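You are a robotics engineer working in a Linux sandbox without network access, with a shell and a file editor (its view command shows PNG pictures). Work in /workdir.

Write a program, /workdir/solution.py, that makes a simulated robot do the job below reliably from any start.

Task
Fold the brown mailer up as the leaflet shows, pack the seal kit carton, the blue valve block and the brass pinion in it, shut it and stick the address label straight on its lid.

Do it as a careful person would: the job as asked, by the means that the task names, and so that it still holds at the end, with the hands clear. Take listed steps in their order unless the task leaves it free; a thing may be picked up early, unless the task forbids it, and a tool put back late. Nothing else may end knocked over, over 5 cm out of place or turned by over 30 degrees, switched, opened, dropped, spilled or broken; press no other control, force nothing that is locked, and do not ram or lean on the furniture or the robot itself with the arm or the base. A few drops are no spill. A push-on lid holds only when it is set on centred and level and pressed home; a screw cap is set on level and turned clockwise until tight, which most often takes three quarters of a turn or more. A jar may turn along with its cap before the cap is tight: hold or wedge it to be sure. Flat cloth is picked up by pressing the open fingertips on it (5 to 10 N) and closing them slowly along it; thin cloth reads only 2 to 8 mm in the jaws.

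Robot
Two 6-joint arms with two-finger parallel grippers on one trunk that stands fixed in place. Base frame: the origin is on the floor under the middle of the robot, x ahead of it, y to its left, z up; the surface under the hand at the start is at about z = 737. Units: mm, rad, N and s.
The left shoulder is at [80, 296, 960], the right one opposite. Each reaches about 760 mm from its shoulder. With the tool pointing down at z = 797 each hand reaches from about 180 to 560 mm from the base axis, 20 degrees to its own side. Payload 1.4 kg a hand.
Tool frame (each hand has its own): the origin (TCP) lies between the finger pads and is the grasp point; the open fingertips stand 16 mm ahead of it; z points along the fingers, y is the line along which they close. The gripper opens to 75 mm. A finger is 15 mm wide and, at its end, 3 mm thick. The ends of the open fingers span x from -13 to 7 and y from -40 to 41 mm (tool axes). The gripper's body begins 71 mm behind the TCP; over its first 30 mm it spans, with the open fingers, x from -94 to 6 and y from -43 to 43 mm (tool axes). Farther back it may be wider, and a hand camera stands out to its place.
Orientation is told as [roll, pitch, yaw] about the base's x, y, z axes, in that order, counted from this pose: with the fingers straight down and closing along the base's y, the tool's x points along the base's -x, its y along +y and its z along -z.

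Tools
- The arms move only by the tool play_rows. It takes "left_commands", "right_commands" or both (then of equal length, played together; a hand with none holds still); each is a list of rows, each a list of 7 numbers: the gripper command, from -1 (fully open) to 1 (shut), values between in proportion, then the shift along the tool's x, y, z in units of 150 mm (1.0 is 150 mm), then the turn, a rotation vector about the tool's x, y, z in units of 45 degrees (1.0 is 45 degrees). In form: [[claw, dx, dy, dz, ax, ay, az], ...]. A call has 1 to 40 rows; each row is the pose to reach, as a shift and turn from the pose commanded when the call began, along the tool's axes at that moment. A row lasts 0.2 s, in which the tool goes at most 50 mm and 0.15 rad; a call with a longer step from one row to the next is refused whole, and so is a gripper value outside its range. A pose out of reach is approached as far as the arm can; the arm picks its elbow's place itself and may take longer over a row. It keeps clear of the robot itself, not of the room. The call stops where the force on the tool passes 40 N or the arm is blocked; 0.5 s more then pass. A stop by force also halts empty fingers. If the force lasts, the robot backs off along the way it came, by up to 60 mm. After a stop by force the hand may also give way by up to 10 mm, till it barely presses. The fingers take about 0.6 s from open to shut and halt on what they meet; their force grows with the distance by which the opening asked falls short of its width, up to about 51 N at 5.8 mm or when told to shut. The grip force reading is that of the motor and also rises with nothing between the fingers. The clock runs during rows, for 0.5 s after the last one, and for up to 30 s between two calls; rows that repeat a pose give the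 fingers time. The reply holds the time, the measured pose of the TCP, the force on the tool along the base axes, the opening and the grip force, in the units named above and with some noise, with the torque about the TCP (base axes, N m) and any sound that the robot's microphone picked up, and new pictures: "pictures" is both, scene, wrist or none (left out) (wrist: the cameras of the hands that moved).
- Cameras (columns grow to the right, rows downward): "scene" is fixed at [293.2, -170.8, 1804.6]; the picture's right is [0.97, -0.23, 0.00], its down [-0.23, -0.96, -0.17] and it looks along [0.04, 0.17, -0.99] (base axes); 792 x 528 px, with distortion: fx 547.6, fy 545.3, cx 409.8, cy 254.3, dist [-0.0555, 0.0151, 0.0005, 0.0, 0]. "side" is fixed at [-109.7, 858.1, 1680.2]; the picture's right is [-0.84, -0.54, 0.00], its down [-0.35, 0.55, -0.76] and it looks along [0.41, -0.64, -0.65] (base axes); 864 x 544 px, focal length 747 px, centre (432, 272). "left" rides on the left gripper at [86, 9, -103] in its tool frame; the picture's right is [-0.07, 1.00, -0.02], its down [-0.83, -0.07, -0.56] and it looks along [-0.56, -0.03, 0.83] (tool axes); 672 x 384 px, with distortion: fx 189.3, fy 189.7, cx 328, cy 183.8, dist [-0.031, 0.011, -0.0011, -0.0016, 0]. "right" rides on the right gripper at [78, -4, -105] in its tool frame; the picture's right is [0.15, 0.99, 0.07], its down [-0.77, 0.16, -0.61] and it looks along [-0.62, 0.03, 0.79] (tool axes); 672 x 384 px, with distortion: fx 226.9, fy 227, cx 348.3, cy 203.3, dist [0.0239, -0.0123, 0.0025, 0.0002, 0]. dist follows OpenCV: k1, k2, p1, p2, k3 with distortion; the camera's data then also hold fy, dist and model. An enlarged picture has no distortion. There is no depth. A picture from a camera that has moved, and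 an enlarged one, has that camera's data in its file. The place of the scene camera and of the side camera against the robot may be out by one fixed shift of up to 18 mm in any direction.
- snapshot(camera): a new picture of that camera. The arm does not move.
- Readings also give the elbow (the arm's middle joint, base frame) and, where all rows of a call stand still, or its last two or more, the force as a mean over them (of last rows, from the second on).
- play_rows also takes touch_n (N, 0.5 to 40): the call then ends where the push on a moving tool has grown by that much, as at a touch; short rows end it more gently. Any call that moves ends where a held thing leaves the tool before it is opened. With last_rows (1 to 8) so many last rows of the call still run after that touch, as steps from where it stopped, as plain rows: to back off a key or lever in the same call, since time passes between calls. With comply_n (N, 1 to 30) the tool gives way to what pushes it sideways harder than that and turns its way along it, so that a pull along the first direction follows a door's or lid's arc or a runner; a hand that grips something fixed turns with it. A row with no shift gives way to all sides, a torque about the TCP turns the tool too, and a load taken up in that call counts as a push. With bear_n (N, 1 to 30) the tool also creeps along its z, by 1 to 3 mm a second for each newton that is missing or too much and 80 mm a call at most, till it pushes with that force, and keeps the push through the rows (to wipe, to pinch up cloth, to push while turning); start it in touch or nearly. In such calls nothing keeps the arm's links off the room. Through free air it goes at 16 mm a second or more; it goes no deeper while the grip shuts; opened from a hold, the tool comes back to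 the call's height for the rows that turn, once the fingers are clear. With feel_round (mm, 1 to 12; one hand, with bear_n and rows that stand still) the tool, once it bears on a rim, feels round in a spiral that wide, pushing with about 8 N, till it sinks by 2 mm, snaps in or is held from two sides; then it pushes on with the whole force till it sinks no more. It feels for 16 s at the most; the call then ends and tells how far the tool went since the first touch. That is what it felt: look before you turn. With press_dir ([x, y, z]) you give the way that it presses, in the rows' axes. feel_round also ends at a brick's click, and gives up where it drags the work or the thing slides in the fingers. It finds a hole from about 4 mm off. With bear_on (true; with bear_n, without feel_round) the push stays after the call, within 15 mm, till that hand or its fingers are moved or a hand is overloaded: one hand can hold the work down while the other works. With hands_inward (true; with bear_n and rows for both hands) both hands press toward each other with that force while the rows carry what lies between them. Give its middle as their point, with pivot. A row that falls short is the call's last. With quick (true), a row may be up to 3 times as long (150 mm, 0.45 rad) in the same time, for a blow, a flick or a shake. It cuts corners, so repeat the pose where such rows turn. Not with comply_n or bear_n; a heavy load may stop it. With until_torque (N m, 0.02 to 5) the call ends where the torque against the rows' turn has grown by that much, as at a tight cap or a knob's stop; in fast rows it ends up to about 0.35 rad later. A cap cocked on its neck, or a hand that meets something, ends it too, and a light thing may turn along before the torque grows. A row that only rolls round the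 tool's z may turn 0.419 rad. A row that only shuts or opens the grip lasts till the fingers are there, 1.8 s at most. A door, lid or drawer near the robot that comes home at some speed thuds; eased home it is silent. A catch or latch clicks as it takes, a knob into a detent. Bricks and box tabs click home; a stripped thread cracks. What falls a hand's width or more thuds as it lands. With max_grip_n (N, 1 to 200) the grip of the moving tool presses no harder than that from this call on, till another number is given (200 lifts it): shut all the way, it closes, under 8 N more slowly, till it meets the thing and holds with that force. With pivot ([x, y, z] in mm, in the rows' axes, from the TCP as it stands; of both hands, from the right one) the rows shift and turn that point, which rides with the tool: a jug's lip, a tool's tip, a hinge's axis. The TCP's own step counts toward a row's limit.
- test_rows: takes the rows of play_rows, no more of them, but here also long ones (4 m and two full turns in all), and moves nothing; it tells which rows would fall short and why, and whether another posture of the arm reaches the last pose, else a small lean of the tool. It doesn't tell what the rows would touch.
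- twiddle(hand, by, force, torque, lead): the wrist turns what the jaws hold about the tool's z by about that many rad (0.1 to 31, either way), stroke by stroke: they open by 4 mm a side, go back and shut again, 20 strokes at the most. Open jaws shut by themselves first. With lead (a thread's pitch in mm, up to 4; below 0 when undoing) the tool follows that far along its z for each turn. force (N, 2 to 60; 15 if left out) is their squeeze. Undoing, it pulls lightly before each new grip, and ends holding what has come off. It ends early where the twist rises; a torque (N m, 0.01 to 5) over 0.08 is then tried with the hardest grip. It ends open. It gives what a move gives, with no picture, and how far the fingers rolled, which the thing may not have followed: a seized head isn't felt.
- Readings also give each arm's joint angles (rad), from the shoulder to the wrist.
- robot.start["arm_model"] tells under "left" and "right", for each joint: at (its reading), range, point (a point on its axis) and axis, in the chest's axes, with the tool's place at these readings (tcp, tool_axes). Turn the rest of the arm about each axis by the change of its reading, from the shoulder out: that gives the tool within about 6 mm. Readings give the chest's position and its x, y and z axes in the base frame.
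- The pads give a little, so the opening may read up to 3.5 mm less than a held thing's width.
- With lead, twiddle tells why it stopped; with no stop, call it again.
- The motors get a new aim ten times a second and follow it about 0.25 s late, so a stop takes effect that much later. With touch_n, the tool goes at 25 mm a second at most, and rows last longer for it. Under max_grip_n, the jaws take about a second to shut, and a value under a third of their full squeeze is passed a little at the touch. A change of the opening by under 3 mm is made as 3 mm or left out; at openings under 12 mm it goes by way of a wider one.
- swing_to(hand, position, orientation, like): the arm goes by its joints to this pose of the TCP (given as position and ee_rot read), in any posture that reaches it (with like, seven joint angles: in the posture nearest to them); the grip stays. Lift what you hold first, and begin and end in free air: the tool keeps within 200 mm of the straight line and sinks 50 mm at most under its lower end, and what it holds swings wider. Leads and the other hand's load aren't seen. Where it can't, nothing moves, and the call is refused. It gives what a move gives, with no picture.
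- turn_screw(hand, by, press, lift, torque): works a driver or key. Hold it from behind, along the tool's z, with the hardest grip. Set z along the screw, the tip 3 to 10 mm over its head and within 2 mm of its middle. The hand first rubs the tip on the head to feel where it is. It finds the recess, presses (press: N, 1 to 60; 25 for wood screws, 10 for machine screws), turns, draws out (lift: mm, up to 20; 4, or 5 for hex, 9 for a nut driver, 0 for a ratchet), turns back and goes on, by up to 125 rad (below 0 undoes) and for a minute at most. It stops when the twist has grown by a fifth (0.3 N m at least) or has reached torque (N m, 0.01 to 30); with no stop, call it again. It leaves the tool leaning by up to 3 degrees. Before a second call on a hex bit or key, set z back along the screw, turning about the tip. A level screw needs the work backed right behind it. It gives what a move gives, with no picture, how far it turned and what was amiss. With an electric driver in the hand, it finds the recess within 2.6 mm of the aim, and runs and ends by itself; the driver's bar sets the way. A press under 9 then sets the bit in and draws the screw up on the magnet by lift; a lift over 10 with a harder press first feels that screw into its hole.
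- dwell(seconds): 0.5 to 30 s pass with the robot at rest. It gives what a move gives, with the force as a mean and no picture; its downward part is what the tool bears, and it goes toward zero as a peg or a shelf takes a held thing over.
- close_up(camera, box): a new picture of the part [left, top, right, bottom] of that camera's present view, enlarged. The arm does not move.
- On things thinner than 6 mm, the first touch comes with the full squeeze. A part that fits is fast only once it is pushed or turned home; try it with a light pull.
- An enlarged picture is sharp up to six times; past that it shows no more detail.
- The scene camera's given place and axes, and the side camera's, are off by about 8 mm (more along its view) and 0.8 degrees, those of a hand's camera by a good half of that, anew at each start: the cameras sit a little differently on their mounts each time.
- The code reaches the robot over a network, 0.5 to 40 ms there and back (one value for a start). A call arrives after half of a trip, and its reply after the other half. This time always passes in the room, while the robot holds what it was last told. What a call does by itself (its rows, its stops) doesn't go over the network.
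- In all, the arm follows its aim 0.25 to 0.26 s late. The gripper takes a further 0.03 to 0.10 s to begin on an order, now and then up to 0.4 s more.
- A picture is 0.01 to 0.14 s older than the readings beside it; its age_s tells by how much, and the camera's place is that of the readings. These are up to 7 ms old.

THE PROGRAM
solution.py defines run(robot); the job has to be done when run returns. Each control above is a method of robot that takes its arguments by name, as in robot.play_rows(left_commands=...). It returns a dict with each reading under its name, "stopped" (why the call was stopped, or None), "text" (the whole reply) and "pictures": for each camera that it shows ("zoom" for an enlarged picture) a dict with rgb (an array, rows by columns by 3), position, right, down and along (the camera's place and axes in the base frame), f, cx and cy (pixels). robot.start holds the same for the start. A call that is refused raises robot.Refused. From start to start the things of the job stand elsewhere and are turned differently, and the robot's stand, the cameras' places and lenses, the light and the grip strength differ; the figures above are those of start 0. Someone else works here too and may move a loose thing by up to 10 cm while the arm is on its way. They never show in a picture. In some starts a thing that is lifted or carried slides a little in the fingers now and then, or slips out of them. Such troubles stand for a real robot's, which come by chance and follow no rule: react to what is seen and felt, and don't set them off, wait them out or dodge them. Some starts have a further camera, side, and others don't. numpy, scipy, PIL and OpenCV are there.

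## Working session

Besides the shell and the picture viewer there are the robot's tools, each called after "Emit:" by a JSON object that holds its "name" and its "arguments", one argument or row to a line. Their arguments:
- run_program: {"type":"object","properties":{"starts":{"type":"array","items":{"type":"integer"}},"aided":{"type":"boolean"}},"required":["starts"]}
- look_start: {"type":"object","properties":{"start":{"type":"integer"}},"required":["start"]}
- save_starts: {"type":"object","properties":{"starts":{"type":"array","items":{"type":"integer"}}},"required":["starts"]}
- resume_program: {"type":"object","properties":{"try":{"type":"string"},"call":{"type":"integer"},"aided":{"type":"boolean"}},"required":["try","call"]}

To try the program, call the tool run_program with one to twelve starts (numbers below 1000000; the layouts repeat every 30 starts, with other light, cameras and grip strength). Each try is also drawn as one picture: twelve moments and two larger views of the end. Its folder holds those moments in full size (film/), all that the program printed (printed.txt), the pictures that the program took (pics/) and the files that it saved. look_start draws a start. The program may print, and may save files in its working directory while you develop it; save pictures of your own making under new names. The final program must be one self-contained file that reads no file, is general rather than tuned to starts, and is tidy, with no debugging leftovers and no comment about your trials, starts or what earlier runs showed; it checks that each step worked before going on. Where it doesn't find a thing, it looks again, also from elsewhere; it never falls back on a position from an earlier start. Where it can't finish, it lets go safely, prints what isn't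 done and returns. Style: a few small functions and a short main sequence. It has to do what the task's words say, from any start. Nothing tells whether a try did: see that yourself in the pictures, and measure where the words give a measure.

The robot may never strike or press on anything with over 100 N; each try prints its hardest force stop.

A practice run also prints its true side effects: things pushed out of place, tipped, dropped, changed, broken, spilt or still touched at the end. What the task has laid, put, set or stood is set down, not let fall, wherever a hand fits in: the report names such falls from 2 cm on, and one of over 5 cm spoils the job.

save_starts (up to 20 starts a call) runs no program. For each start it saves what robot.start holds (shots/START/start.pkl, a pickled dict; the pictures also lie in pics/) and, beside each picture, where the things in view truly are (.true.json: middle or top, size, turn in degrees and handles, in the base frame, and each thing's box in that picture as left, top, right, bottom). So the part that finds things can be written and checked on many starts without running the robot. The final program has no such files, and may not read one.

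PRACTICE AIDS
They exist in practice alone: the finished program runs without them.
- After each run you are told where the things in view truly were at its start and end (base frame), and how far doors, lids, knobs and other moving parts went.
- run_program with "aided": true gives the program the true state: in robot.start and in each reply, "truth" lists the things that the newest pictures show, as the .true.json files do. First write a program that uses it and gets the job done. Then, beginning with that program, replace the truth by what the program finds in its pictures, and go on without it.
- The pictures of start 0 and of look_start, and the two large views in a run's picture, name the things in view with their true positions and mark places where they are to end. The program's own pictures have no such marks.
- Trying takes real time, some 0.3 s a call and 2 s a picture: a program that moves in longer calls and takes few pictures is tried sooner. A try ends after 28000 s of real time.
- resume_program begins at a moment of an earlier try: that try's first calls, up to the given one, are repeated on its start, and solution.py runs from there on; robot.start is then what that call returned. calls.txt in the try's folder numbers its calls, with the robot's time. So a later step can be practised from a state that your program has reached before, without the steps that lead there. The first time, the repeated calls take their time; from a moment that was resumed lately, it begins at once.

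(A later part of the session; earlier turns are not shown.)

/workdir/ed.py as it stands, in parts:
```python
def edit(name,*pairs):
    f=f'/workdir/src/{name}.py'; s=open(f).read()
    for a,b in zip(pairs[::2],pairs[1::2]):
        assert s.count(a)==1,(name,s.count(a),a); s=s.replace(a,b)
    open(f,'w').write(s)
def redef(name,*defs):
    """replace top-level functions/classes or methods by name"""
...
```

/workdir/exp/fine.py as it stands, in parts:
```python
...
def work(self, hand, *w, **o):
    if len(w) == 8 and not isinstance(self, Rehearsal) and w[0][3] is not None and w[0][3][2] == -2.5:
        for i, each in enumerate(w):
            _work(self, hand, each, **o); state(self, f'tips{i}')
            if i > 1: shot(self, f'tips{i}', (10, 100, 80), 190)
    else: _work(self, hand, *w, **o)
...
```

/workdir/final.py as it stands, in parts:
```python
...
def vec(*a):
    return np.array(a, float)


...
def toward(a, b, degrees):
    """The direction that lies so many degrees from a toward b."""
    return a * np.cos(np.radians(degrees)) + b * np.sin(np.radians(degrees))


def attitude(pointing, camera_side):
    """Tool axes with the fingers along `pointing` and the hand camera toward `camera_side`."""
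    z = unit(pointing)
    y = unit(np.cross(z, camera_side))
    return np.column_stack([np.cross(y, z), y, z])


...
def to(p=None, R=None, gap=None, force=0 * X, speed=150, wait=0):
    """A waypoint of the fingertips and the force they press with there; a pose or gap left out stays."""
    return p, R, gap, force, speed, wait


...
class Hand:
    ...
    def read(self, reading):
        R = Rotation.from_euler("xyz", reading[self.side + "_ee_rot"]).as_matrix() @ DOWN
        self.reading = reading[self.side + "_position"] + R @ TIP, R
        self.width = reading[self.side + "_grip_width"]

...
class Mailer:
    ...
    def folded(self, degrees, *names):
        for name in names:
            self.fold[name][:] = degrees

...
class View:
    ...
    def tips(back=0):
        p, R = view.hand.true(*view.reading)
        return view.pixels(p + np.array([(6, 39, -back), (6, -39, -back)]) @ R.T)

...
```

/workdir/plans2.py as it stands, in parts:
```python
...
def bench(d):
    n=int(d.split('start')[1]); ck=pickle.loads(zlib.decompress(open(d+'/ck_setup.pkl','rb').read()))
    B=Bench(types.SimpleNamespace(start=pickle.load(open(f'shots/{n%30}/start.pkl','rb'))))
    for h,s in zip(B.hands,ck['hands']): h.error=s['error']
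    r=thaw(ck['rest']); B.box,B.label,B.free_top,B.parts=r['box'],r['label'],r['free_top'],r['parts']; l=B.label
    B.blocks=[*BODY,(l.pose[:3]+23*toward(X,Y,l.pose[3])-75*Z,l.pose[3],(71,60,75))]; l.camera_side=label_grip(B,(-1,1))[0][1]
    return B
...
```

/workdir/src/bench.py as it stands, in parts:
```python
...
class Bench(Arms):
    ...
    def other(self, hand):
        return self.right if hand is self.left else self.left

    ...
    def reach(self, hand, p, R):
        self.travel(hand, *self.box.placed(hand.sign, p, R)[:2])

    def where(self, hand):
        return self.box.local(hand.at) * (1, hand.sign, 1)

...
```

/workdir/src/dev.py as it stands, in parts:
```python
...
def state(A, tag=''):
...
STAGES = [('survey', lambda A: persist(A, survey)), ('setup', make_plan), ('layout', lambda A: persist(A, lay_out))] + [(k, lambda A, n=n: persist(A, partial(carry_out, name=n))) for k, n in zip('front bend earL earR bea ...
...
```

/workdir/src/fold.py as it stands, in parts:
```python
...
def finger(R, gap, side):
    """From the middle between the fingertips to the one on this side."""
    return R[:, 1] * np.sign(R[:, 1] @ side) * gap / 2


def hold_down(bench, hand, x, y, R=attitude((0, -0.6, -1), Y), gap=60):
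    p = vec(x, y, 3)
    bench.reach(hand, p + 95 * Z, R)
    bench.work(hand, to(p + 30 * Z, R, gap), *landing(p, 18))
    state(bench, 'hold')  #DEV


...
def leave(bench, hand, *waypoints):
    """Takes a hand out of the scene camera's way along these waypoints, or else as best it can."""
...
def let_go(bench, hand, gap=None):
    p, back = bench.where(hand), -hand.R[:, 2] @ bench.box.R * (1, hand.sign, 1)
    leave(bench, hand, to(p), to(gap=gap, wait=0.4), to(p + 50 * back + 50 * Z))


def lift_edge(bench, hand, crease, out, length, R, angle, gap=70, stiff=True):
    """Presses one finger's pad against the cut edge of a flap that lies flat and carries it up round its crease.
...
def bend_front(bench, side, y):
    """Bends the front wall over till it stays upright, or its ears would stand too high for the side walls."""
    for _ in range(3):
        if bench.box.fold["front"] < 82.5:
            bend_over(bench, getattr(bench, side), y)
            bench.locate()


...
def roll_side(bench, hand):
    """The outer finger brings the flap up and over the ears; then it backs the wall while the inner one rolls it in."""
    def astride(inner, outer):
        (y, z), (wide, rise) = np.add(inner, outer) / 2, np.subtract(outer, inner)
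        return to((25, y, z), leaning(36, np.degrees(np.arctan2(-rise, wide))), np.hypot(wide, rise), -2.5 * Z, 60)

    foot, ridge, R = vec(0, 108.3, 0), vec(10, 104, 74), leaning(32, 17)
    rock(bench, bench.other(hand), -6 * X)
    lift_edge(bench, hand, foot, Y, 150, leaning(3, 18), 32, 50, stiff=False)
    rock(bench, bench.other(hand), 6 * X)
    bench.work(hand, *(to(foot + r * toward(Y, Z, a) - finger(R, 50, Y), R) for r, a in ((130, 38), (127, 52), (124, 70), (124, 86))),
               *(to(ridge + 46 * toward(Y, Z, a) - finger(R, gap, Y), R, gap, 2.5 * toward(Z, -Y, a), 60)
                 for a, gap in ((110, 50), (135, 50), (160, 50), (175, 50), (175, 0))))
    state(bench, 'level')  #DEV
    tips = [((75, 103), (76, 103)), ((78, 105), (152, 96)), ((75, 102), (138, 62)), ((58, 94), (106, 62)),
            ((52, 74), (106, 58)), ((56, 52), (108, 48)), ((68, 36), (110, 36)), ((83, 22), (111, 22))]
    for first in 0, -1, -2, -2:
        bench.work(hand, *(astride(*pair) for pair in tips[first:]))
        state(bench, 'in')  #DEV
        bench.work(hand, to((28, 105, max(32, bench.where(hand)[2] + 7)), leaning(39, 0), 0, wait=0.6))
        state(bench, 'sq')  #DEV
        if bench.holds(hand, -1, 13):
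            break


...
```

```bash
cd /workdir; ./lg 102_start242 bend earL 200;  ./lg 098_start229 bend earL 200; grep -h -A3 -i 'plan' runs/102_start249/log.txt | cut -c1-600 | head
```

```text
#### 102_start242
== bend call 168
 loc k10 0.84 [351. 56. -22.] err [-0.6 0.5 0.9] F=5
[hold] 283 r=(27,39,-1 e -2,4,4 w0 F-0.9,-0.2,-17.9 N17)
[edge] 290 l=(-111,82,3 e 1,-2,-0 w51 F6.8,-0.3,-3.1 N13) r=(23,36,-3 e 2,7,6 w0 F-5.2,0.2,-17.9 N18)
[lift] 291 l=(-79,81,58 e 3,-1,5 w50 F4.3,-0.1,0 N7) FW=58
[80] 292 l=(-62,82,61 e -3,6,-4 w21 F3.8,0.6,-0.8 N7) r=(25,40,-0 e -0,3,3 w0 F-2.9,-0.3,-12.8 N13) FW=84
[95] 294 l=(-43,83,61 e -9,5,-4 w21 F4.3,1.4,0.1 N7) FW=103
[110] 295 l=(-32,83,58 e -6,5,-5 w21 F5.2,1.0,-2.9 N8) r=(24,41,2 e 1,2,1 w0 F-4.0,0.1,-9.5 N11) FW=114 LOW=-2
[125] 297 l=(-17,85,49 e -9,3,-2 w21 F3.6,1.2,-2.2 N7) box=347,54,745,-24,0 FW=130 LFE=0 LOW=0
[140] 298 l=(-13,85,44 e -3,3,-6 w21 F3.5,0.0,-6.8 N10) FW=136 LFE=-2 RFE=-3
[152] 299 l=(-9,85,39 e -1,3,-10 w21 F3.7,-1.0,-10.1 N13) r=(25,41,1 e -0,2,2 w0 F-1.5,-0.1,-9.0 N9) FW=142 LFE=-16 RFE=-15
[156] 300 l=(-7,84,36 e -2,4,-11 w21 F5.6,-1.2,-14.6 N13) FW=146 LFE=-25 RFE=-24
[158] 301 l=(-5,86,33 e -3,2,-9 w21 F6.9,-0.9,-18.3 N18) r=(24,41,1 e 1,2,2 w0 F-3.5,0.1,-9.3 N10) FW=149 LFE=-34 RFE=-34
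[over] 305 r=(26,41,1 e -1,2,2 w0 F-0.8,-0.6,-8.8 N9) LFE=-40 RFE=-40
 loc k11 0.86 [353. 56. -23.] err [-0.4 -0. 0.9] F=85
 stray 525
== earL call 189
#### 098_start229
== bend call 176
 loc k12 0.86 [382. 222. 14.] err [-0.2 0.3 -0. ] F=6
[hold] 301 l=(27,-2,-0 e -2,-3,3 w0 F-0.2,-0.8,-16.8 N16)
[edge] 307 l=(24,-2,-0 e 1,-3,3 w0 F-4.6,-1.1,-16.9 N19) r=(-108,-44,3 e -2,2,-1 w51 F6.6,0.5,-3.2 N8)
[lift] 309 r=(-88,-44,45 e 13,2,15 w51 F6.0,-0.8,-0.9 N14) FW=46
[80] 310 l=(27,-2,0 e -2,-3,3 w0 F-2.9,-0.8,-12.2 N12) r=(-59,-43,60 e -7,-7,-4 w20 F3.1,-0.5,1.2 N11) box=391,214,737,15,0 FW=81
[95] 312 r=(-42,-46,61 e -10,-4,-4 w21 F4.6,-0.5,0.0 N10) FW=95
[110] 313 r=(-30,-47,60 e -9,-3,-6 w21 F4.8,-0.2,-2.3 N9) box=394,213,737,17,0 FW=106
[125] 314 l=(26,-3,2 e -1,-2,1 w0 F-3.3,-0.9,-9.0 N9) r=(-19,-46,56 e -7,-4,-8 w20 F4.8,0.4,-4.5 N11) FW=119 ROW=-3 RWT=2
[140] 316 r=(-8,-46,44 e -8,-4,-6 w20 F2.5,0,-4.1 N8) FW=134 RFE=0 ROW=0
[152] 317 l=(28,-3,1 e -3,-2,2 w0 F-1.6,-0.5,-8.4 N9) r=(-7,-46,42 e -3,-4,-13 w20 F3.4,1.5,-6.9 N15) FW=136 LFE=-2 RFE=-2
[156] 317 r=(-5,-46,39 e -3,-4,-13 w20 F5.2,1.5,-11.3 N14) FW=140 LFE=-8 RFE=-8
[158] 318 l=(26,-2,1 e -1,-3,2 w0 F-3.7,-0.7,-8.5 N9) r=(-3,-47,34 e -5,-3,-11 w20 F6.8,1.3,-15.1 N16) FW=144 LFE=-19 RFE=-20
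[over] 322 l=(28,-3,1 e -3,-2,2 w0 F-0.9,-0.6,-8.4 N8) r=(-3,-45,38 e -5,-5,-14 w20 F1.7,1.0,-4.9 N7)
 loc k13 0.85 [389. 221. 17.] err [0.4 -0.2 0.6] F=85
 stray 0
== earL call 197
plan (380,100,-10) 16b 14a 16 17 9 16 8a (440,0,-5) 26 37 41 39 6 (450,-20,10) 8 18
[setup done] 29 
== layout call 38
  loc k2 0.86 [378. 166.   6.] err [ 0.1  0.1 -0. ]
```

```bash
cd /workdir; cat ed.py; sed -n 90,140p src/dev.py; cat exp/fine.py; ls runs/103_start249/*.pkl | head -20; grep -n -B2 -A8 "interp(a, (80" old/src_*/fold.py | grep -E 'interp|"""' | head -5; ls old
```

```text
def edit(name,*pairs):
    f=f'/workdir/src/{name}.py'; s=open(f).read()
    for a,b in zip(pairs[::2],pairs[1::2]):
        assert s.count(a)==1,(name,s.count(a),a); s=s.replace(a,b)
    open(f,'w').write(s)
def redef(name,*defs):
    """replace top-level functions/classes or methods by name"""
    import re
    f=f'/workdir/src/{name}.py'; s=open(f).read()
    for d in defs:
        d=d.strip('\n'); ind=re.match(' *',d)[0]; head=re.match(r' *(def|class) \w+',d)[0]
        m=re.search('^'+head+r'[(:].*\n(('+ind+r' +.*)?\n)*',s,re.M); assert m,head
        tail=m[0][len(m[0].rstrip('\n')):]; s=s[:m.start()]+d+tail+s[m.end():]
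    open(f,'w').write(s)
    if count < .7: overlay(view, box, f'k{NK[0]}')
def calibrated(A, count, n):
    if TRUTH: GAUGE[:] = true_box().pose, A.box.pose.copy()
    log('  cal', count, n, A.box.pose, TRUTH and GAUGE[1] - GAUGE[0], A.scene_error, *(h.error[:6] for h in A.hands))
def planned(A):
    out, last = [], None
    for n in A.plan.values():
        at = '(%.0f,%.0f,%.0f)' % tuple(n.place[[0, 1, 3]]); out += [at] * (at != last) + [n.note]; last = at
    log('plan', *out)
def verdict(A):
    if not TRUTH: return
    T = true_box(); L = TRUTH['address label']
    log('VERDICT label', T.local(np.array(L['centre'])), (L['yaw'] + 90 - T.pose[3] + 90) % 180 - 90, L['tilt'], 'lid', T.local(np.array(TRUTH.get('brown mailer lid', L)['centre'])), *(f"{short(n)}={t['now']:.0f}" for n, t in sorted(TRUTH.items()) if 'now' in t and abs(t['now'] - 90) > 3))
def checkpoint(A, name):
    cams = {k: dict(c, rgb=c['rgb'].shape) for k, c in A.robot.start['pictures'].items()}
    rest = freeze({k: v for k, v in A.__dict__.items() if k not in ('robot', 'hands', 'left', 'right', 'heard')})
    open(f'ck_{name}.pkl', 'wb').write(zlib.compress(pickle.dumps(dict(call=CALLS[0], hands=[h.__dict__ for h in A.hands], rest=rest, cams=cams, truth=TRUTH, gauge=GAUGE))))
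    log(f'== {name} call {CALLS[0]}')
def run(robot):
    import traceback
    robot = Spy(robot); A = Bench(robot); names = [n for n, _ in STAGES]; first = 0
    if RESUME:
        d = pickle.loads(zlib.decompress(base64.b64decode(RESUME[1]))); first = names.index(RESUME[0]); CALLS[0] = d['call']
        for h, s in zip(A.hands, d['hands']): h.__dict__.update(s)
        A.__dict__.update(thaw(d['rest'])); TRUTH.update(d['truth']); GAUGE[:] = d['gauge']
        robot.start = dict(robot.start, pictures={k: dict(c, rgb=np.zeros(c['rgb'], np.uint8)) for k, c in d['cams'].items()})
    try:
        for name, step in STAGES[first:]:
            checkpoint(A, name)
            if name == STOP: break
            step(A); state(A, name + ' done')
    except Exception as e:
        failure(A, 'EXC', e)
def failure(A, kind, e):
    import traceback
    log(kind, repr(e)[:130], *[f'{f.name}:{f.lineno}' for f in traceback.extract_tb(e.__traceback__) if f.name not in ('run', 'persist', 'work', 'go', 'move', 'play', 'note', 'expect', '<lambda>')]); state(A, 'exc')
    log(*[l for l in REPLY[0]['text'].split('\n') if 'reach' in l]); shot(A, kind)
STAGES = [('survey', lambda A: persist(A, survey)), ('setup', make_plan), ('layout', lambda A: persist(A, lay_out))] + [(k, lambda A, n=n: persist(A, partial(carry_out, name=n))) for k, n in zip('front bend earL earR bearR bearL rollL rollR carton block pinion shut label rub'.split(), STEPS)] + [('end', lambda A: (A.park(), A.robot.snapshot(camera='scene'), verdict(A), shot(A, 'end', (0, 0, 74), 150), check_label(A)))]
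def wrench(A, h, about):
    q = joints(h.sign, *h.reading); P, W = chain(h.sign, q)
    w = np.linalg.solve(np.c_[np.cross(W, h.reading[0] - P), W], (joints(h.sign, *h.aim) - q) * STIFFNESS)
    return w[:3] @ A.box.R, (w[3:] + np.cross(h.at - A.box(about), w[:3])) @ A.box.R
def tipshot(A, h, tag='', r=70):
    c = A.robot.snapshot(camera=h.side)['pictures'][h.side]; u = proj(c, h.reading[0])[0]
    save(A.robot.close_up(camera=h.side, box=[int(u[0] - r), int(u[1] - r * .6), int(u[0] + r), int(u[1] + r * .6)])['pictures']['zoom']['rgb'], tag)

_src = open(__file__).read() if False else None
_work = Bench.work
def work(self, hand, *w, **o):
    if len(w) == 8 and not isinstance(self, Rehearsal) and w[0][3] is not None and w[0][3][2] == -2.5:
        for i, each in enumerate(w):
            _work(self, hand, each, **o); state(self, f'tips{i}')
            if i > 1: shot(self, f'tips{i}', (10, 100, 80), 190)
    else: _work(self, hand, *w, **o)
Bench.work = work
runs/103_start249/ck_bearL.pkl
runs/103_start249/ck_bearR.pkl
runs/103_start249/ck_bend.pkl
runs/103_start249/ck_block.pkl
runs/103_start249/ck_carton.pkl
runs/103_start249/ck_earL.pkl
runs/103_start249/ck_earR.pkl
runs/103_start249/ck_pinion.pkl
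runs/103_start249/ck_rollL.pkl
runs/103_start249/ck_rollR.pkl
runs/103_start249/ck_shut.pkl
runs/103_start249/k01.pkl
runs/103_start249/k02.pkl
runs/103_start249/k03.pkl
runs/103_start249/k04.pkl
runs/103_start249/k05.pkl
runs/103_start249/k06.pkl
runs/103_start249/k07.pkl
runs/103_start249/k08.pkl
runs/103_start249/k09.pkl
old/src_086/fold.py:99:        bench.other(hand).push = np.interp(a, (80, 110), (-13, -9)) * Z
old/src_087b/fold.py:99:        bench.other(hand).push = np.interp(a, (80, 110), (-13, -9)) * Z
old/src_094/fold.py:99:        bench.other(hand).push = np.interp(a, (80, 110), (-13, -9)) * Z
old/src_095/fold.py:99:        bench.other(hand).push = np.interp(a, (80, 110), (-13, -9)) * Z
old/src_100/fold.py:99:        bench.other(hand).push = np.interp(a, (80, 110), (-13, -9)) * Z
solution_100_final.py
src1
src_062
src_065
src_068
src_073
src_074
src_075
src_080
src_086
src_087b
src_094
src_095
src_100
```

```bash
cd /workdir; python3 - <<'E'
exec(open('/workdir/ed.py').read())
redef('fold','''
def bend_over(bench, hand, y):
    crease, R, angle, holder = vec(-66.5, y, 0), attitude((0.1, -0.2, -1), Y), bench.box.fold["front"][0], bench.other(hand)
    hold_down(bench, holder, 25, 37 - y, attitude((0, -0.8, -1), -X), 0)
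    bench.work(holder, to(bench.where(holder) - 4 * X, force=-17 * Z))
    state(bench, 'anchor')  #DEV
    if angle < 45:
        lift_edge(bench, hand, crease, -X, 69, R, 60, gap=50)
    else:
        wall = crease + 56 * toward(-X, Z, angle - 5)
        bench.reach(hand, wall + (-30, 80, 50), R)
        bench.work(hand, to(wall + 40 * Z, gap=50), to(wall, speed=80))
        state(bench, 'again')  #DEV
    R, pivot = attitude((0.12, -0.6, -1), Y), crease - finger(R, 20, -X) + 8 * Y
    for a, f in (80, 4), (95, 6), (110, 6.5), (125, 6), (140, 5), (152, 4), (156, 9), (158, 14):
        holder.push = np.interp(a, (80, 125), (-17, -11)) * Z
        bench.work(hand, to(pivot + 53 * toward(-X, Z, a) + 3 * Z, R, 20, force=f * toward(Z, X, a), speed=20))
        state(bench, a)  #DEV
    bench.work(hand, to(force=2 * toward(Z, X, 158), wait=3))
    state(bench, 'over')  #DEV
    leave(bench, hand, *(to(pivot + 58 * toward(-X, Z, a)) for a in (130, 105, 80)), to(pivot + (-10, 0, 130)))
    let_go(bench, holder)
    bench.box.folded(85, "front")
''')
E
./mk from=102_start249:bend stop=earL
```

```text
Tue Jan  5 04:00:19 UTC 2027
resume 102_start249 call 145
```

Emit:
{"name": "resume_program", "arguments": {
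  "try": "102_start249",
  "call": 145,
  "aided": true
}}

```text
start 249: the program ran to its end; ended at 262 s after 23 calls; force stops 0; side effects: none; picture: runs/105_start249/film.png
truly, at the start (base frame, mm): brown mailer middle [391.0, 168.0, 736.0], turned -84.0 degrees; seal kit carton middle [582.0, 532.0, 742.0], turned 62.0 degrees; brown mailer inside top [395.0, 168.0, 737.0], turned -84.0 degrees; blue valve block middle [465.0, 682.0, 742.0], turned -157.0 degrees; brass pinion middle [289.0, 579.0, 742.0], turned 176.0 degrees; address label middle [687.0, -192.0, 809.0], turned -45.0 degrees; brown mailer right front ear middle [304.0, 23.0, 736.0], turned to -0.0 degrees (shut 90.0, open 0.0); brown mailer right outer wall middle [406.0, 24.0, 736.0], turned to -0.0 degrees (shut 90.0, open 0.0); brown mailer front wall middle [289.0, 157.0, 736.0], turned to 0.0 degrees (shut 90.0, open 0.0); brown mailer right wall top middle [410.0, -16.0, 736.0], turned to 0.0 degrees (shut 90.0, open 0.0); brown mailer right inner wall middle [414.0, -55.0, 736.0], turned to 0.0 degrees (shut 90.0, open 0.0); brown mailer left inner wall middle [368.0, 391.0, 736.0], turned to 0.0 degrees (shut 90.0, open 0.0); brown mailer left wall top middle [372.0, 352.0, 736.0], turned to 0.0 degrees (shut 90.0, open 0.0); brown mailer left front ear middle [276.0, 292.0, 736.0], turned to -0.0 degrees (shut 90.0, open 0.0); brown mailer left outer wall middle [376.0, 312.0, 736.0], turned to 0.0 degrees (shut 90.0, open 0.0); brown mailer right back ear middle [506.0, 44.0, 736.0], turned to 0.0 degrees (shut 90.0, open 0.0)
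truly, at the end (base frame, mm): brown mailer middle [393.0, 104.0, 736.0], turned -98.0 degrees; seal kit carton middle [582.0, 532.0, 742.0], turned 62.0 degrees; brown mailer inside top [397.0, 103.0, 737.0], turned -98.0 degrees; blue valve block middle [465.0, 682.0, 742.0], turned -157.0 degrees; brass pinion middle [289.0, 579.0, 742.0], turned 176.0 degrees; address label middle [687.0, -192.0, 809.0], turned -45.0 degrees; brown mailer left front ear middle [340.0, 247.0, 770.0], turned to -2.3 degrees (shut 90.0, open 0.0); brown mailer right front ear middle [302.0, -20.0, 770.0], turned to -8.7 degrees (shut 90.0, open 0.0); brown mailer left inner wall middle [423.0, 326.0, 736.0], turned to 0.0 degrees (shut 90.0, open 0.0); brown mailer left wall top middle [418.0, 287.0, 736.0], turned to 1.1 degrees (shut 90.0, open 0.0); brown mailer right inner wall middle [364.0, -119.0, 736.0], turned to 0.0 degrees (shut 90.0, open 0.0); brown mailer right wall top middle [369.0, -80.0, 736.0], turned to 0.1 degrees (shut 90.0, open 0.0); brown mailer left outer wall middle [413.0, 247.0, 736.0], turned to -0.0 degrees (shut 90.0, open 0.0); brown mailer right outer wall middle [374.0, -40.0, 736.0], turned to -0.0 degrees (shut 90.0, open 0.0); brown mailer left back ear middle [512.0, 224.0, 736.0], turned to 0.1 degrees (shut 90.0, open 0.0); brown mailer right back ear middle [476.0, -44.0, 736.0], turned to 0.7 degrees (shut 90.0, open 0.0)
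truly, parts that move: brown mailer right front ear turns from 90 (shut) to 0 (open) degrees: -0 at the start, -22.5 to -0 on the way, -8.7 at the end; brown mailer right outer wall turns from 90 (shut) to 0 (open) degrees: -0 at the start, -0 to 0.4 on the way, -0 at the end; brown mailer front wall turns from 90 (shut) to 0 (open) degrees: 0 at the start, 0 to 144.7 on the way, 83.9 at the end; brown mailer right wall top turns from 90 (shut) to 0 (open) degrees: 0 at the start, 0 to 0.1 on the way, 0.1 at the end; brown mailer right inner wall turns from 90 (shut) to 0 (open) degrees: 0 at the start, 0 to 0 on the way, 0 at the end; brown mailer left inner wall turns from 90 (shut) to 0 (open) degrees: 0 at the start, 0 to 0 on the way, 0 at the end; brown mailer left wall top turns from 90 (shut) to 0 (open) degrees: 0 at the start, 0 to 1.3 on the way, 1.1 at the end; brown mailer left front ear turns from 90 (shut) to 0 (open) degrees: -0 at the start, -23.6 to 8.1 on the way, -2.3 at the end
```

```bash
cd /workdir; ./lg 105_start249 bend earL 200; ./mk from=102_start249:earL as=bend stop=earL; python3 - <<'E'
import pickle,zlib
d=pickle.loads(zlib.decompress(open('/workdir/runs/102_start249/ck_earL.pkl','rb').read())); print(list(d['rest']['plan']), d['rest'].keys())
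E
```

```text
#### 105_start249
== bend call 145
 loc k1 0.81 [379. 104. -9.] err [0.3 -0.3 0.8] F=6
[hold] 232 l=(26,-2,-3 e -1,-3,6 w0 F1.6,-0.1,-17.0 N17) r=(-38,-230,159 e -1,-0,1 w60 F-0.4,-0.6,1.2 N1) box=391,104,736,-9,0 FW=6 LFE=8
[anchor] 232 l=(26,-1,-3 e -4,-0,0 w0 F1.7,-0.8,-17.3 N18)
[edge] 238 l=(21,-3,-3 e 1,1,1 w0 F-2.8,0.3,-17.0 N16) r=(-108,-42,2 e -3,0,-1 w50 F6.1,0,-3.1 N8) FW=4
[lift] 240 l=(24,-3,-3 e -2,2,0 w0 F-1.8,0.2,-16.9 N17) r=(-88,-43,47 e 13,1,13 w50 F6.7,-1.0,-0.3 N10) FW=45
[80] 241 l=(25,-2,-3 e -4,0,0 w0 F-1.0,-0.3,-17.2 N18) r=(-61,-42,64 e -5,-8,-8 w20 F3.7,0.2,-0.8 N8) box=393,104,736,-8,0 FW=81
[95] 243 r=(-40,-43,64 e -12,-7,-8 w20 F4.3,-0.7,-0.7 N5) FW=100
[110] 244 l=(25,-2,-1 e -3,1,-2 w0 F-2.6,-0.5,-13.9 N14) r=(-27,-44,61 e -11,-6,-8 w20 F4.6,-0.5,-2.6 N6) FW=112 LOW=-2
[125] 245 r=(-14,-44,53 e -12,-6,-6 w20 F3.2,-0.8,-2.9 N5) FW=127 LFE=1 LOW=0
[140] 247 l=(26,-1,-1 e -4,-0,-2 w0 F-1.1,-0.8,-11.9 N12) r=(-12,-47,45 e -4,-3,-7 w20 F3.1,1.1,-5.9 N7) FW=135
[152] 248 r=(-14,-46,39 e 4,-4,-11 w20 F3.8,2.1,-8.7 N9) FW=137 LFE=-4 RFE=-4
[156] 248 r=(-12,-47,37 e 4,-3,-11 w20 F5.8,2.6,-13.8 N15) FW=140 LFE=-10 RFE=-9
[158] 249 l=(24,-1,-1 e -3,-0,-1 w0 F-2.4,-0.5,-11.8 N12) r=(-9,-47,33 e 2,-3,-9 w21 F7.3,2.6,-17.6 N18) FW=144 LFE=-21 RFE=-20
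[over] 253 l=(26,-1,-1 e -5,-1,-2 w0 F0.3,-0.8,-11.8 N12) r=(-9,-45,35 e 2,-5,-11 w21 F2.7,2.4,-7.0 N8) LFE=-24 RFE=-22
 loc k2 0.82 [381. 104. -8.] err [0.6 -0.8 0.8] F=85
 loc k3 0.83 [381. 104. -8.] err [0.6 -0.8 0.8] F=85
 stray 0
== earL call 168
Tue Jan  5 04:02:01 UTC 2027
resume 102_start249 call 167
['fold the left front ear', 'fold the right front ear', 'fold the right back ear', 'fold the left back ear', 'roll the left wall', 'roll the right wall', 'pack the carton', 'pack the block', 'pack the pinion', 'shut the lid', 'stick the label on', 'rub the label down'] dict_keys(['box', 'label', 'parts', 'plan', 'scene_error', 'blocks', 'free_top', 'busy'])
```

```bash
cd /workdir; cat > exp/again.py <<'E'

STAGES[[n for n,_ in STAGES].index('bend')] = ('bend', lambda A: bend_front(A, 'right', 42))
E
./mk exp/again.py from=102_start249:earL as=bend stop=earL
```

```text
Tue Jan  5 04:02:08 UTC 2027
resume 102_start249 call 167
```

Emit:
{"name": "resume_program", "arguments": {
  "try": "102_start249",
  "call": 167,
  "aided": true
}}

```text
start 249: the program ran to its end; ended at 335 s after 42 calls; force stops 0; side effects: none; picture: runs/106_start249/film.png
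truly, at the start (base frame, mm): brown mailer middle [391.0, 168.0, 736.0], turned -84.0 degrees; seal kit carton middle [582.0, 532.0, 742.0], turned 62.0 degrees; brown mailer inside top [395.0, 168.0, 737.0], turned -84.0 degrees; blue valve block middle [465.0, 682.0, 742.0], turned -157.0 degrees; brass pinion middle [289.0, 579.0, 742.0], turned 176.0 degrees; address label middle [687.0, -192.0, 809.0], turned -45.0 degrees; brown mailer right front ear middle [304.0, 23.0, 736.0], turned to -0.0 degrees (shut 90.0, open 0.0); brown mailer right outer wall middle [406.0, 24.0, 736.0], turned to -0.0 degrees (shut 90.0, open 0.0); brown mailer front wall middle [289.0, 157.0, 736.0], turned to 0.0 degrees (shut 90.0, open 0.0); brown mailer right wall top middle [410.0, -16.0, 736.0], turned to 0.0 degrees (shut 90.0, open 0.0); brown mailer right inner wall middle [414.0, -55.0, 736.0], turned to 0.0 degrees (shut 90.0, open 0.0); brown mailer left inner wall middle [368.0, 391.0, 736.0], turned to 0.0 degrees (shut 90.0, open 0.0); brown mailer left wall top middle [372.0, 352.0, 736.0], turned to 0.0 degrees (shut 90.0, open 0.0); brown mailer left front ear middle [276.0, 292.0, 736.0], turned to -0.0 degrees (shut 90.0, open 0.0); brown mailer left outer wall middle [376.0, 312.0, 736.0], turned to 0.0 degrees (shut 90.0, open 0.0); brown mailer right back ear middle [506.0, 44.0, 736.0], turned to 0.0 degrees (shut 90.0, open 0.0)
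truly, at the end (base frame, mm): brown mailer middle [443.0, 97.0, 736.0], turned -92.0 degrees; seal kit carton middle [582.0, 532.0, 742.0], turned 62.0 degrees; brown mailer inside top [447.0, 97.0, 737.0], turned -92.0 degrees; blue valve block middle [465.0, 682.0, 742.0], turned -157.0 degrees; brass pinion middle [289.0, 579.0, 742.0], turned 176.0 degrees; address label middle [687.0, -192.0, 809.0], turned -45.0 degrees; brown mailer left front ear middle [373.0, 234.0, 770.0], turned to -10.6 degrees (shut 90.0, open 0.0); brown mailer right front ear middle [362.0, -34.0, 770.0], turned to -14.6 degrees (shut 90.0, open 0.0); brown mailer left inner wall middle [451.0, 321.0, 736.0], turned to 0.0 degrees (shut 90.0, open 0.0); brown mailer right inner wall middle [435.0, -127.0, 736.0], turned to -0.0 degrees (shut 90.0, open 0.0); brown mailer left wall top middle [450.0, 282.0, 736.0], turned to 1.1 degrees (shut 90.0, open 0.0); brown mailer right wall top middle [436.0, -87.0, 736.0], turned to 0.0 degrees (shut 90.0, open 0.0); brown mailer left outer wall middle [448.0, 242.0, 736.0], turned to -0.0 degrees (shut 90.0, open 0.0); brown mailer right outer wall middle [438.0, -48.0, 736.0], turned to -0.0 degrees (shut 90.0, open 0.0); brown mailer left back ear middle [549.0, 229.0, 736.0], turned to 0.1 degrees (shut 90.0, open 0.0); brown mailer right back ear middle [540.0, -41.0, 736.0], turned to 0.7 degrees (shut 90.0, open 0.0)
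truly, parts that move: brown mailer right front ear turns from 90 (shut) to 0 (open) degrees: -0 at the start, -32.6 to -0 on the way, -14.6 at the end; brown mailer right outer wall turns from 90 (shut) to 0 (open) degrees: -0 at the start, -0 to 0.7 on the way, -0 at the end; brown mailer front wall turns from 90 (shut) to 0 (open) degrees: 0 at the start, 0 to 148.3 on the way, 86.4 at the end; brown mailer right wall top turns from 90 (shut) to 0 (open) degrees: 0 at the start, 0 to 0.1 on the way, 0 at the end; brown mailer right inner wall turns from 90 (shut) to 0 (open) degrees: 0 at the start, 0 to 0 on the way, -0 at the end; brown mailer left inner wall turns from 90 (shut) to 0 (open) degrees: 0 at the start, 0 to 0 on the way, 0 at the end; brown mailer left wall top turns from 90 (shut) to 0 (open) degrees: 0 at the start, 0 to 2.1 on the way, 1.1 at the end; brown mailer left front ear turns from 90 (shut) to 0 (open) degrees: -0 at the start, -32.9 to 8.3 on the way, -10.6 at the end
```

```bash
cd /workdir; ./lg 106_start249 bend earL 200
```

```text
#### 106_start249
== bend call 167
[hold] 269 l=(25,-2,-3 e 0,-3,6 w0 F1.6,-0.2,-16.8 N16) r=(-173,-245,260 e 104,21,-100 w20 F36.5,38.7,-119.0 N2) box=443,97,736,-2,0 FW=68 LFE=8
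[anchor] 269 l=(25,-1,-3 e -5,-1,0 w0 F1.7,-1.2,-17.3 N18)
[again] 274 r=(-81,-42,57 e -2,0,-3 w50 F0.4,0.2,-1.3 N3)
[80] 275 l=(24,-2,-3 e -3,0,0 w0 F-0.9,-0.5,-17.3 N17) r=(-43,-43,65 e -23,-7,-8 w20 F0.7,-0.4,1.6 N4) FW=83
[95] 276 r=(-25,-46,67 e -27,-4,-10 w20 F1.9,-0.4,-0.1 N3) FW=98
[110] 278 r=(-15,-47,64 e -23,-3,-10 w20 F3.0,0.2,-2.5 N10) FW=107
[125] 279 l=(23,-3,-0 e -3,1,-3 w0 F-2.0,-0.7,-12.2 N13) r=(-7,-48,56 e -19,-2,-9 w20 F2.5,0.8,-4.2 N8) FW=117 LOW=-2 LWT=2
[140] 281 r=(-10,-50,41 e -6,0,-3 w20 F2.3,0.4,-4.1 N4) FW=123 LFE=1 LOW=0
[152] 282 r=(-14,-49,34 e 4,-1,-5 w20 F3.1,1.3,-6.5 N11)
[156] 283 r=(-14,-50,32 e 6,-0,-6 w20 F5.3,1.8,-12.1 N15)
[158] 283 r=(-16,-51,28 e 9,1,-4 w20 F7.3,2.2,-16.8 N19)
[over] 287 r=(-17,-48,30 e 10,-2,-6 w20 F3.0,2.0,-6.0 N7)
 loc k1 0.39 [413. 98. -2.] err [-17.2 0.8 0.2] F=86
 loc k2 0.91 [430. 98. -2.] err [-0.1 0.3 0.2] F=70
[hold] 307 l=(26,-3,-3 e -1,-2,6 w0 F1.5,0,-16.8 N17) r=(-405,-653,222 e -0,-1,1 w20 F0.3,0.0,0.7 N2) FW=70 LFE=8
[anchor] 307 l=(26,-3,-3 e -4,-0,0 w0 F1.9,-1.0,-17.3 N17)
[again] 312 r=(-90,-40,56 e -0,-2,-5 w50 F0.8,0.4,-1.9 N2)
[80] 314 l=(24,-3,-3 e -2,0,0 w0 F-0.7,-0.5,-17.3 N16) r=(-49,-44,63 e -17,-6,-7 w20 F1.4,-0.4,1.5 N7) FW=95
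[95] 316 r=(-36,-47,64 e -16,-3,-8 w20 F3.6,-0.2,-0.5 N4) FW=107
[110] 317 l=(23,-4,-1 e -2,1,-2 w0 F-2.7,-0.2,-13.8 N14) r=(-25,-48,59 e -14,-2,-6 w20 F4.1,-0.1,-1.9 N13) FW=118 LOW=-3
[125] 318 r=(-11,-49,52 e -15,-1,-4 w20 F2.5,-0.3,-2.5 N5) FW=133 LFE=0 LOW=0
[140] 320 r=(-11,-48,46 e -5,-2,-8 w20 F3.5,1.3,-6.2 N11) FW=136 LFE=-2 RFE=-3
[152] 321 r=(-9,-48,43 e -1,-2,-14 w20 F3.8,2.8,-9.2 N10) FW=140 LFE=-10 RFE=-10
[156] 322 r=(-6,-49,39 e -2,-1,-14 w20 F5.7,2.8,-13.6 N14) FW=144 LFE=-20 RFE=-19
[158] 322 r=(-4,-49,34 e -4,-1,-10 w20 F6.9,2.2,-16.9 N18) FW=148 LFE=-30 RFE=-30
[over] 326 l=(25,-2,-1 e -4,-0,-2 w0 F0.6,-0.8,-11.9 N11) r=(-4,-47,37 e -3,-3,-13 w20 F2.3,2.2,-6.8 N8) LFE=-33 RFE=-33
 loc k3 0.86 [431. 98. -2.] err [0.5 0.3 0.2] F=86
== earL call 209
```

```bash
cd /workdir; python3 - <<'E'
exec(open('/workdir/ed.py').read())
edit('fold','''        bench.work(hand, *(astride(*pair) for pair in tips[first:]))
        state(bench, 'in')  #DEV
''','''        for pair in tips[first:]:
            bench.work(hand, astride(*pair))
            state(bench, 'in')  #DEV
''')
E
./mk
```

```text
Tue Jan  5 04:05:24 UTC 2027
```

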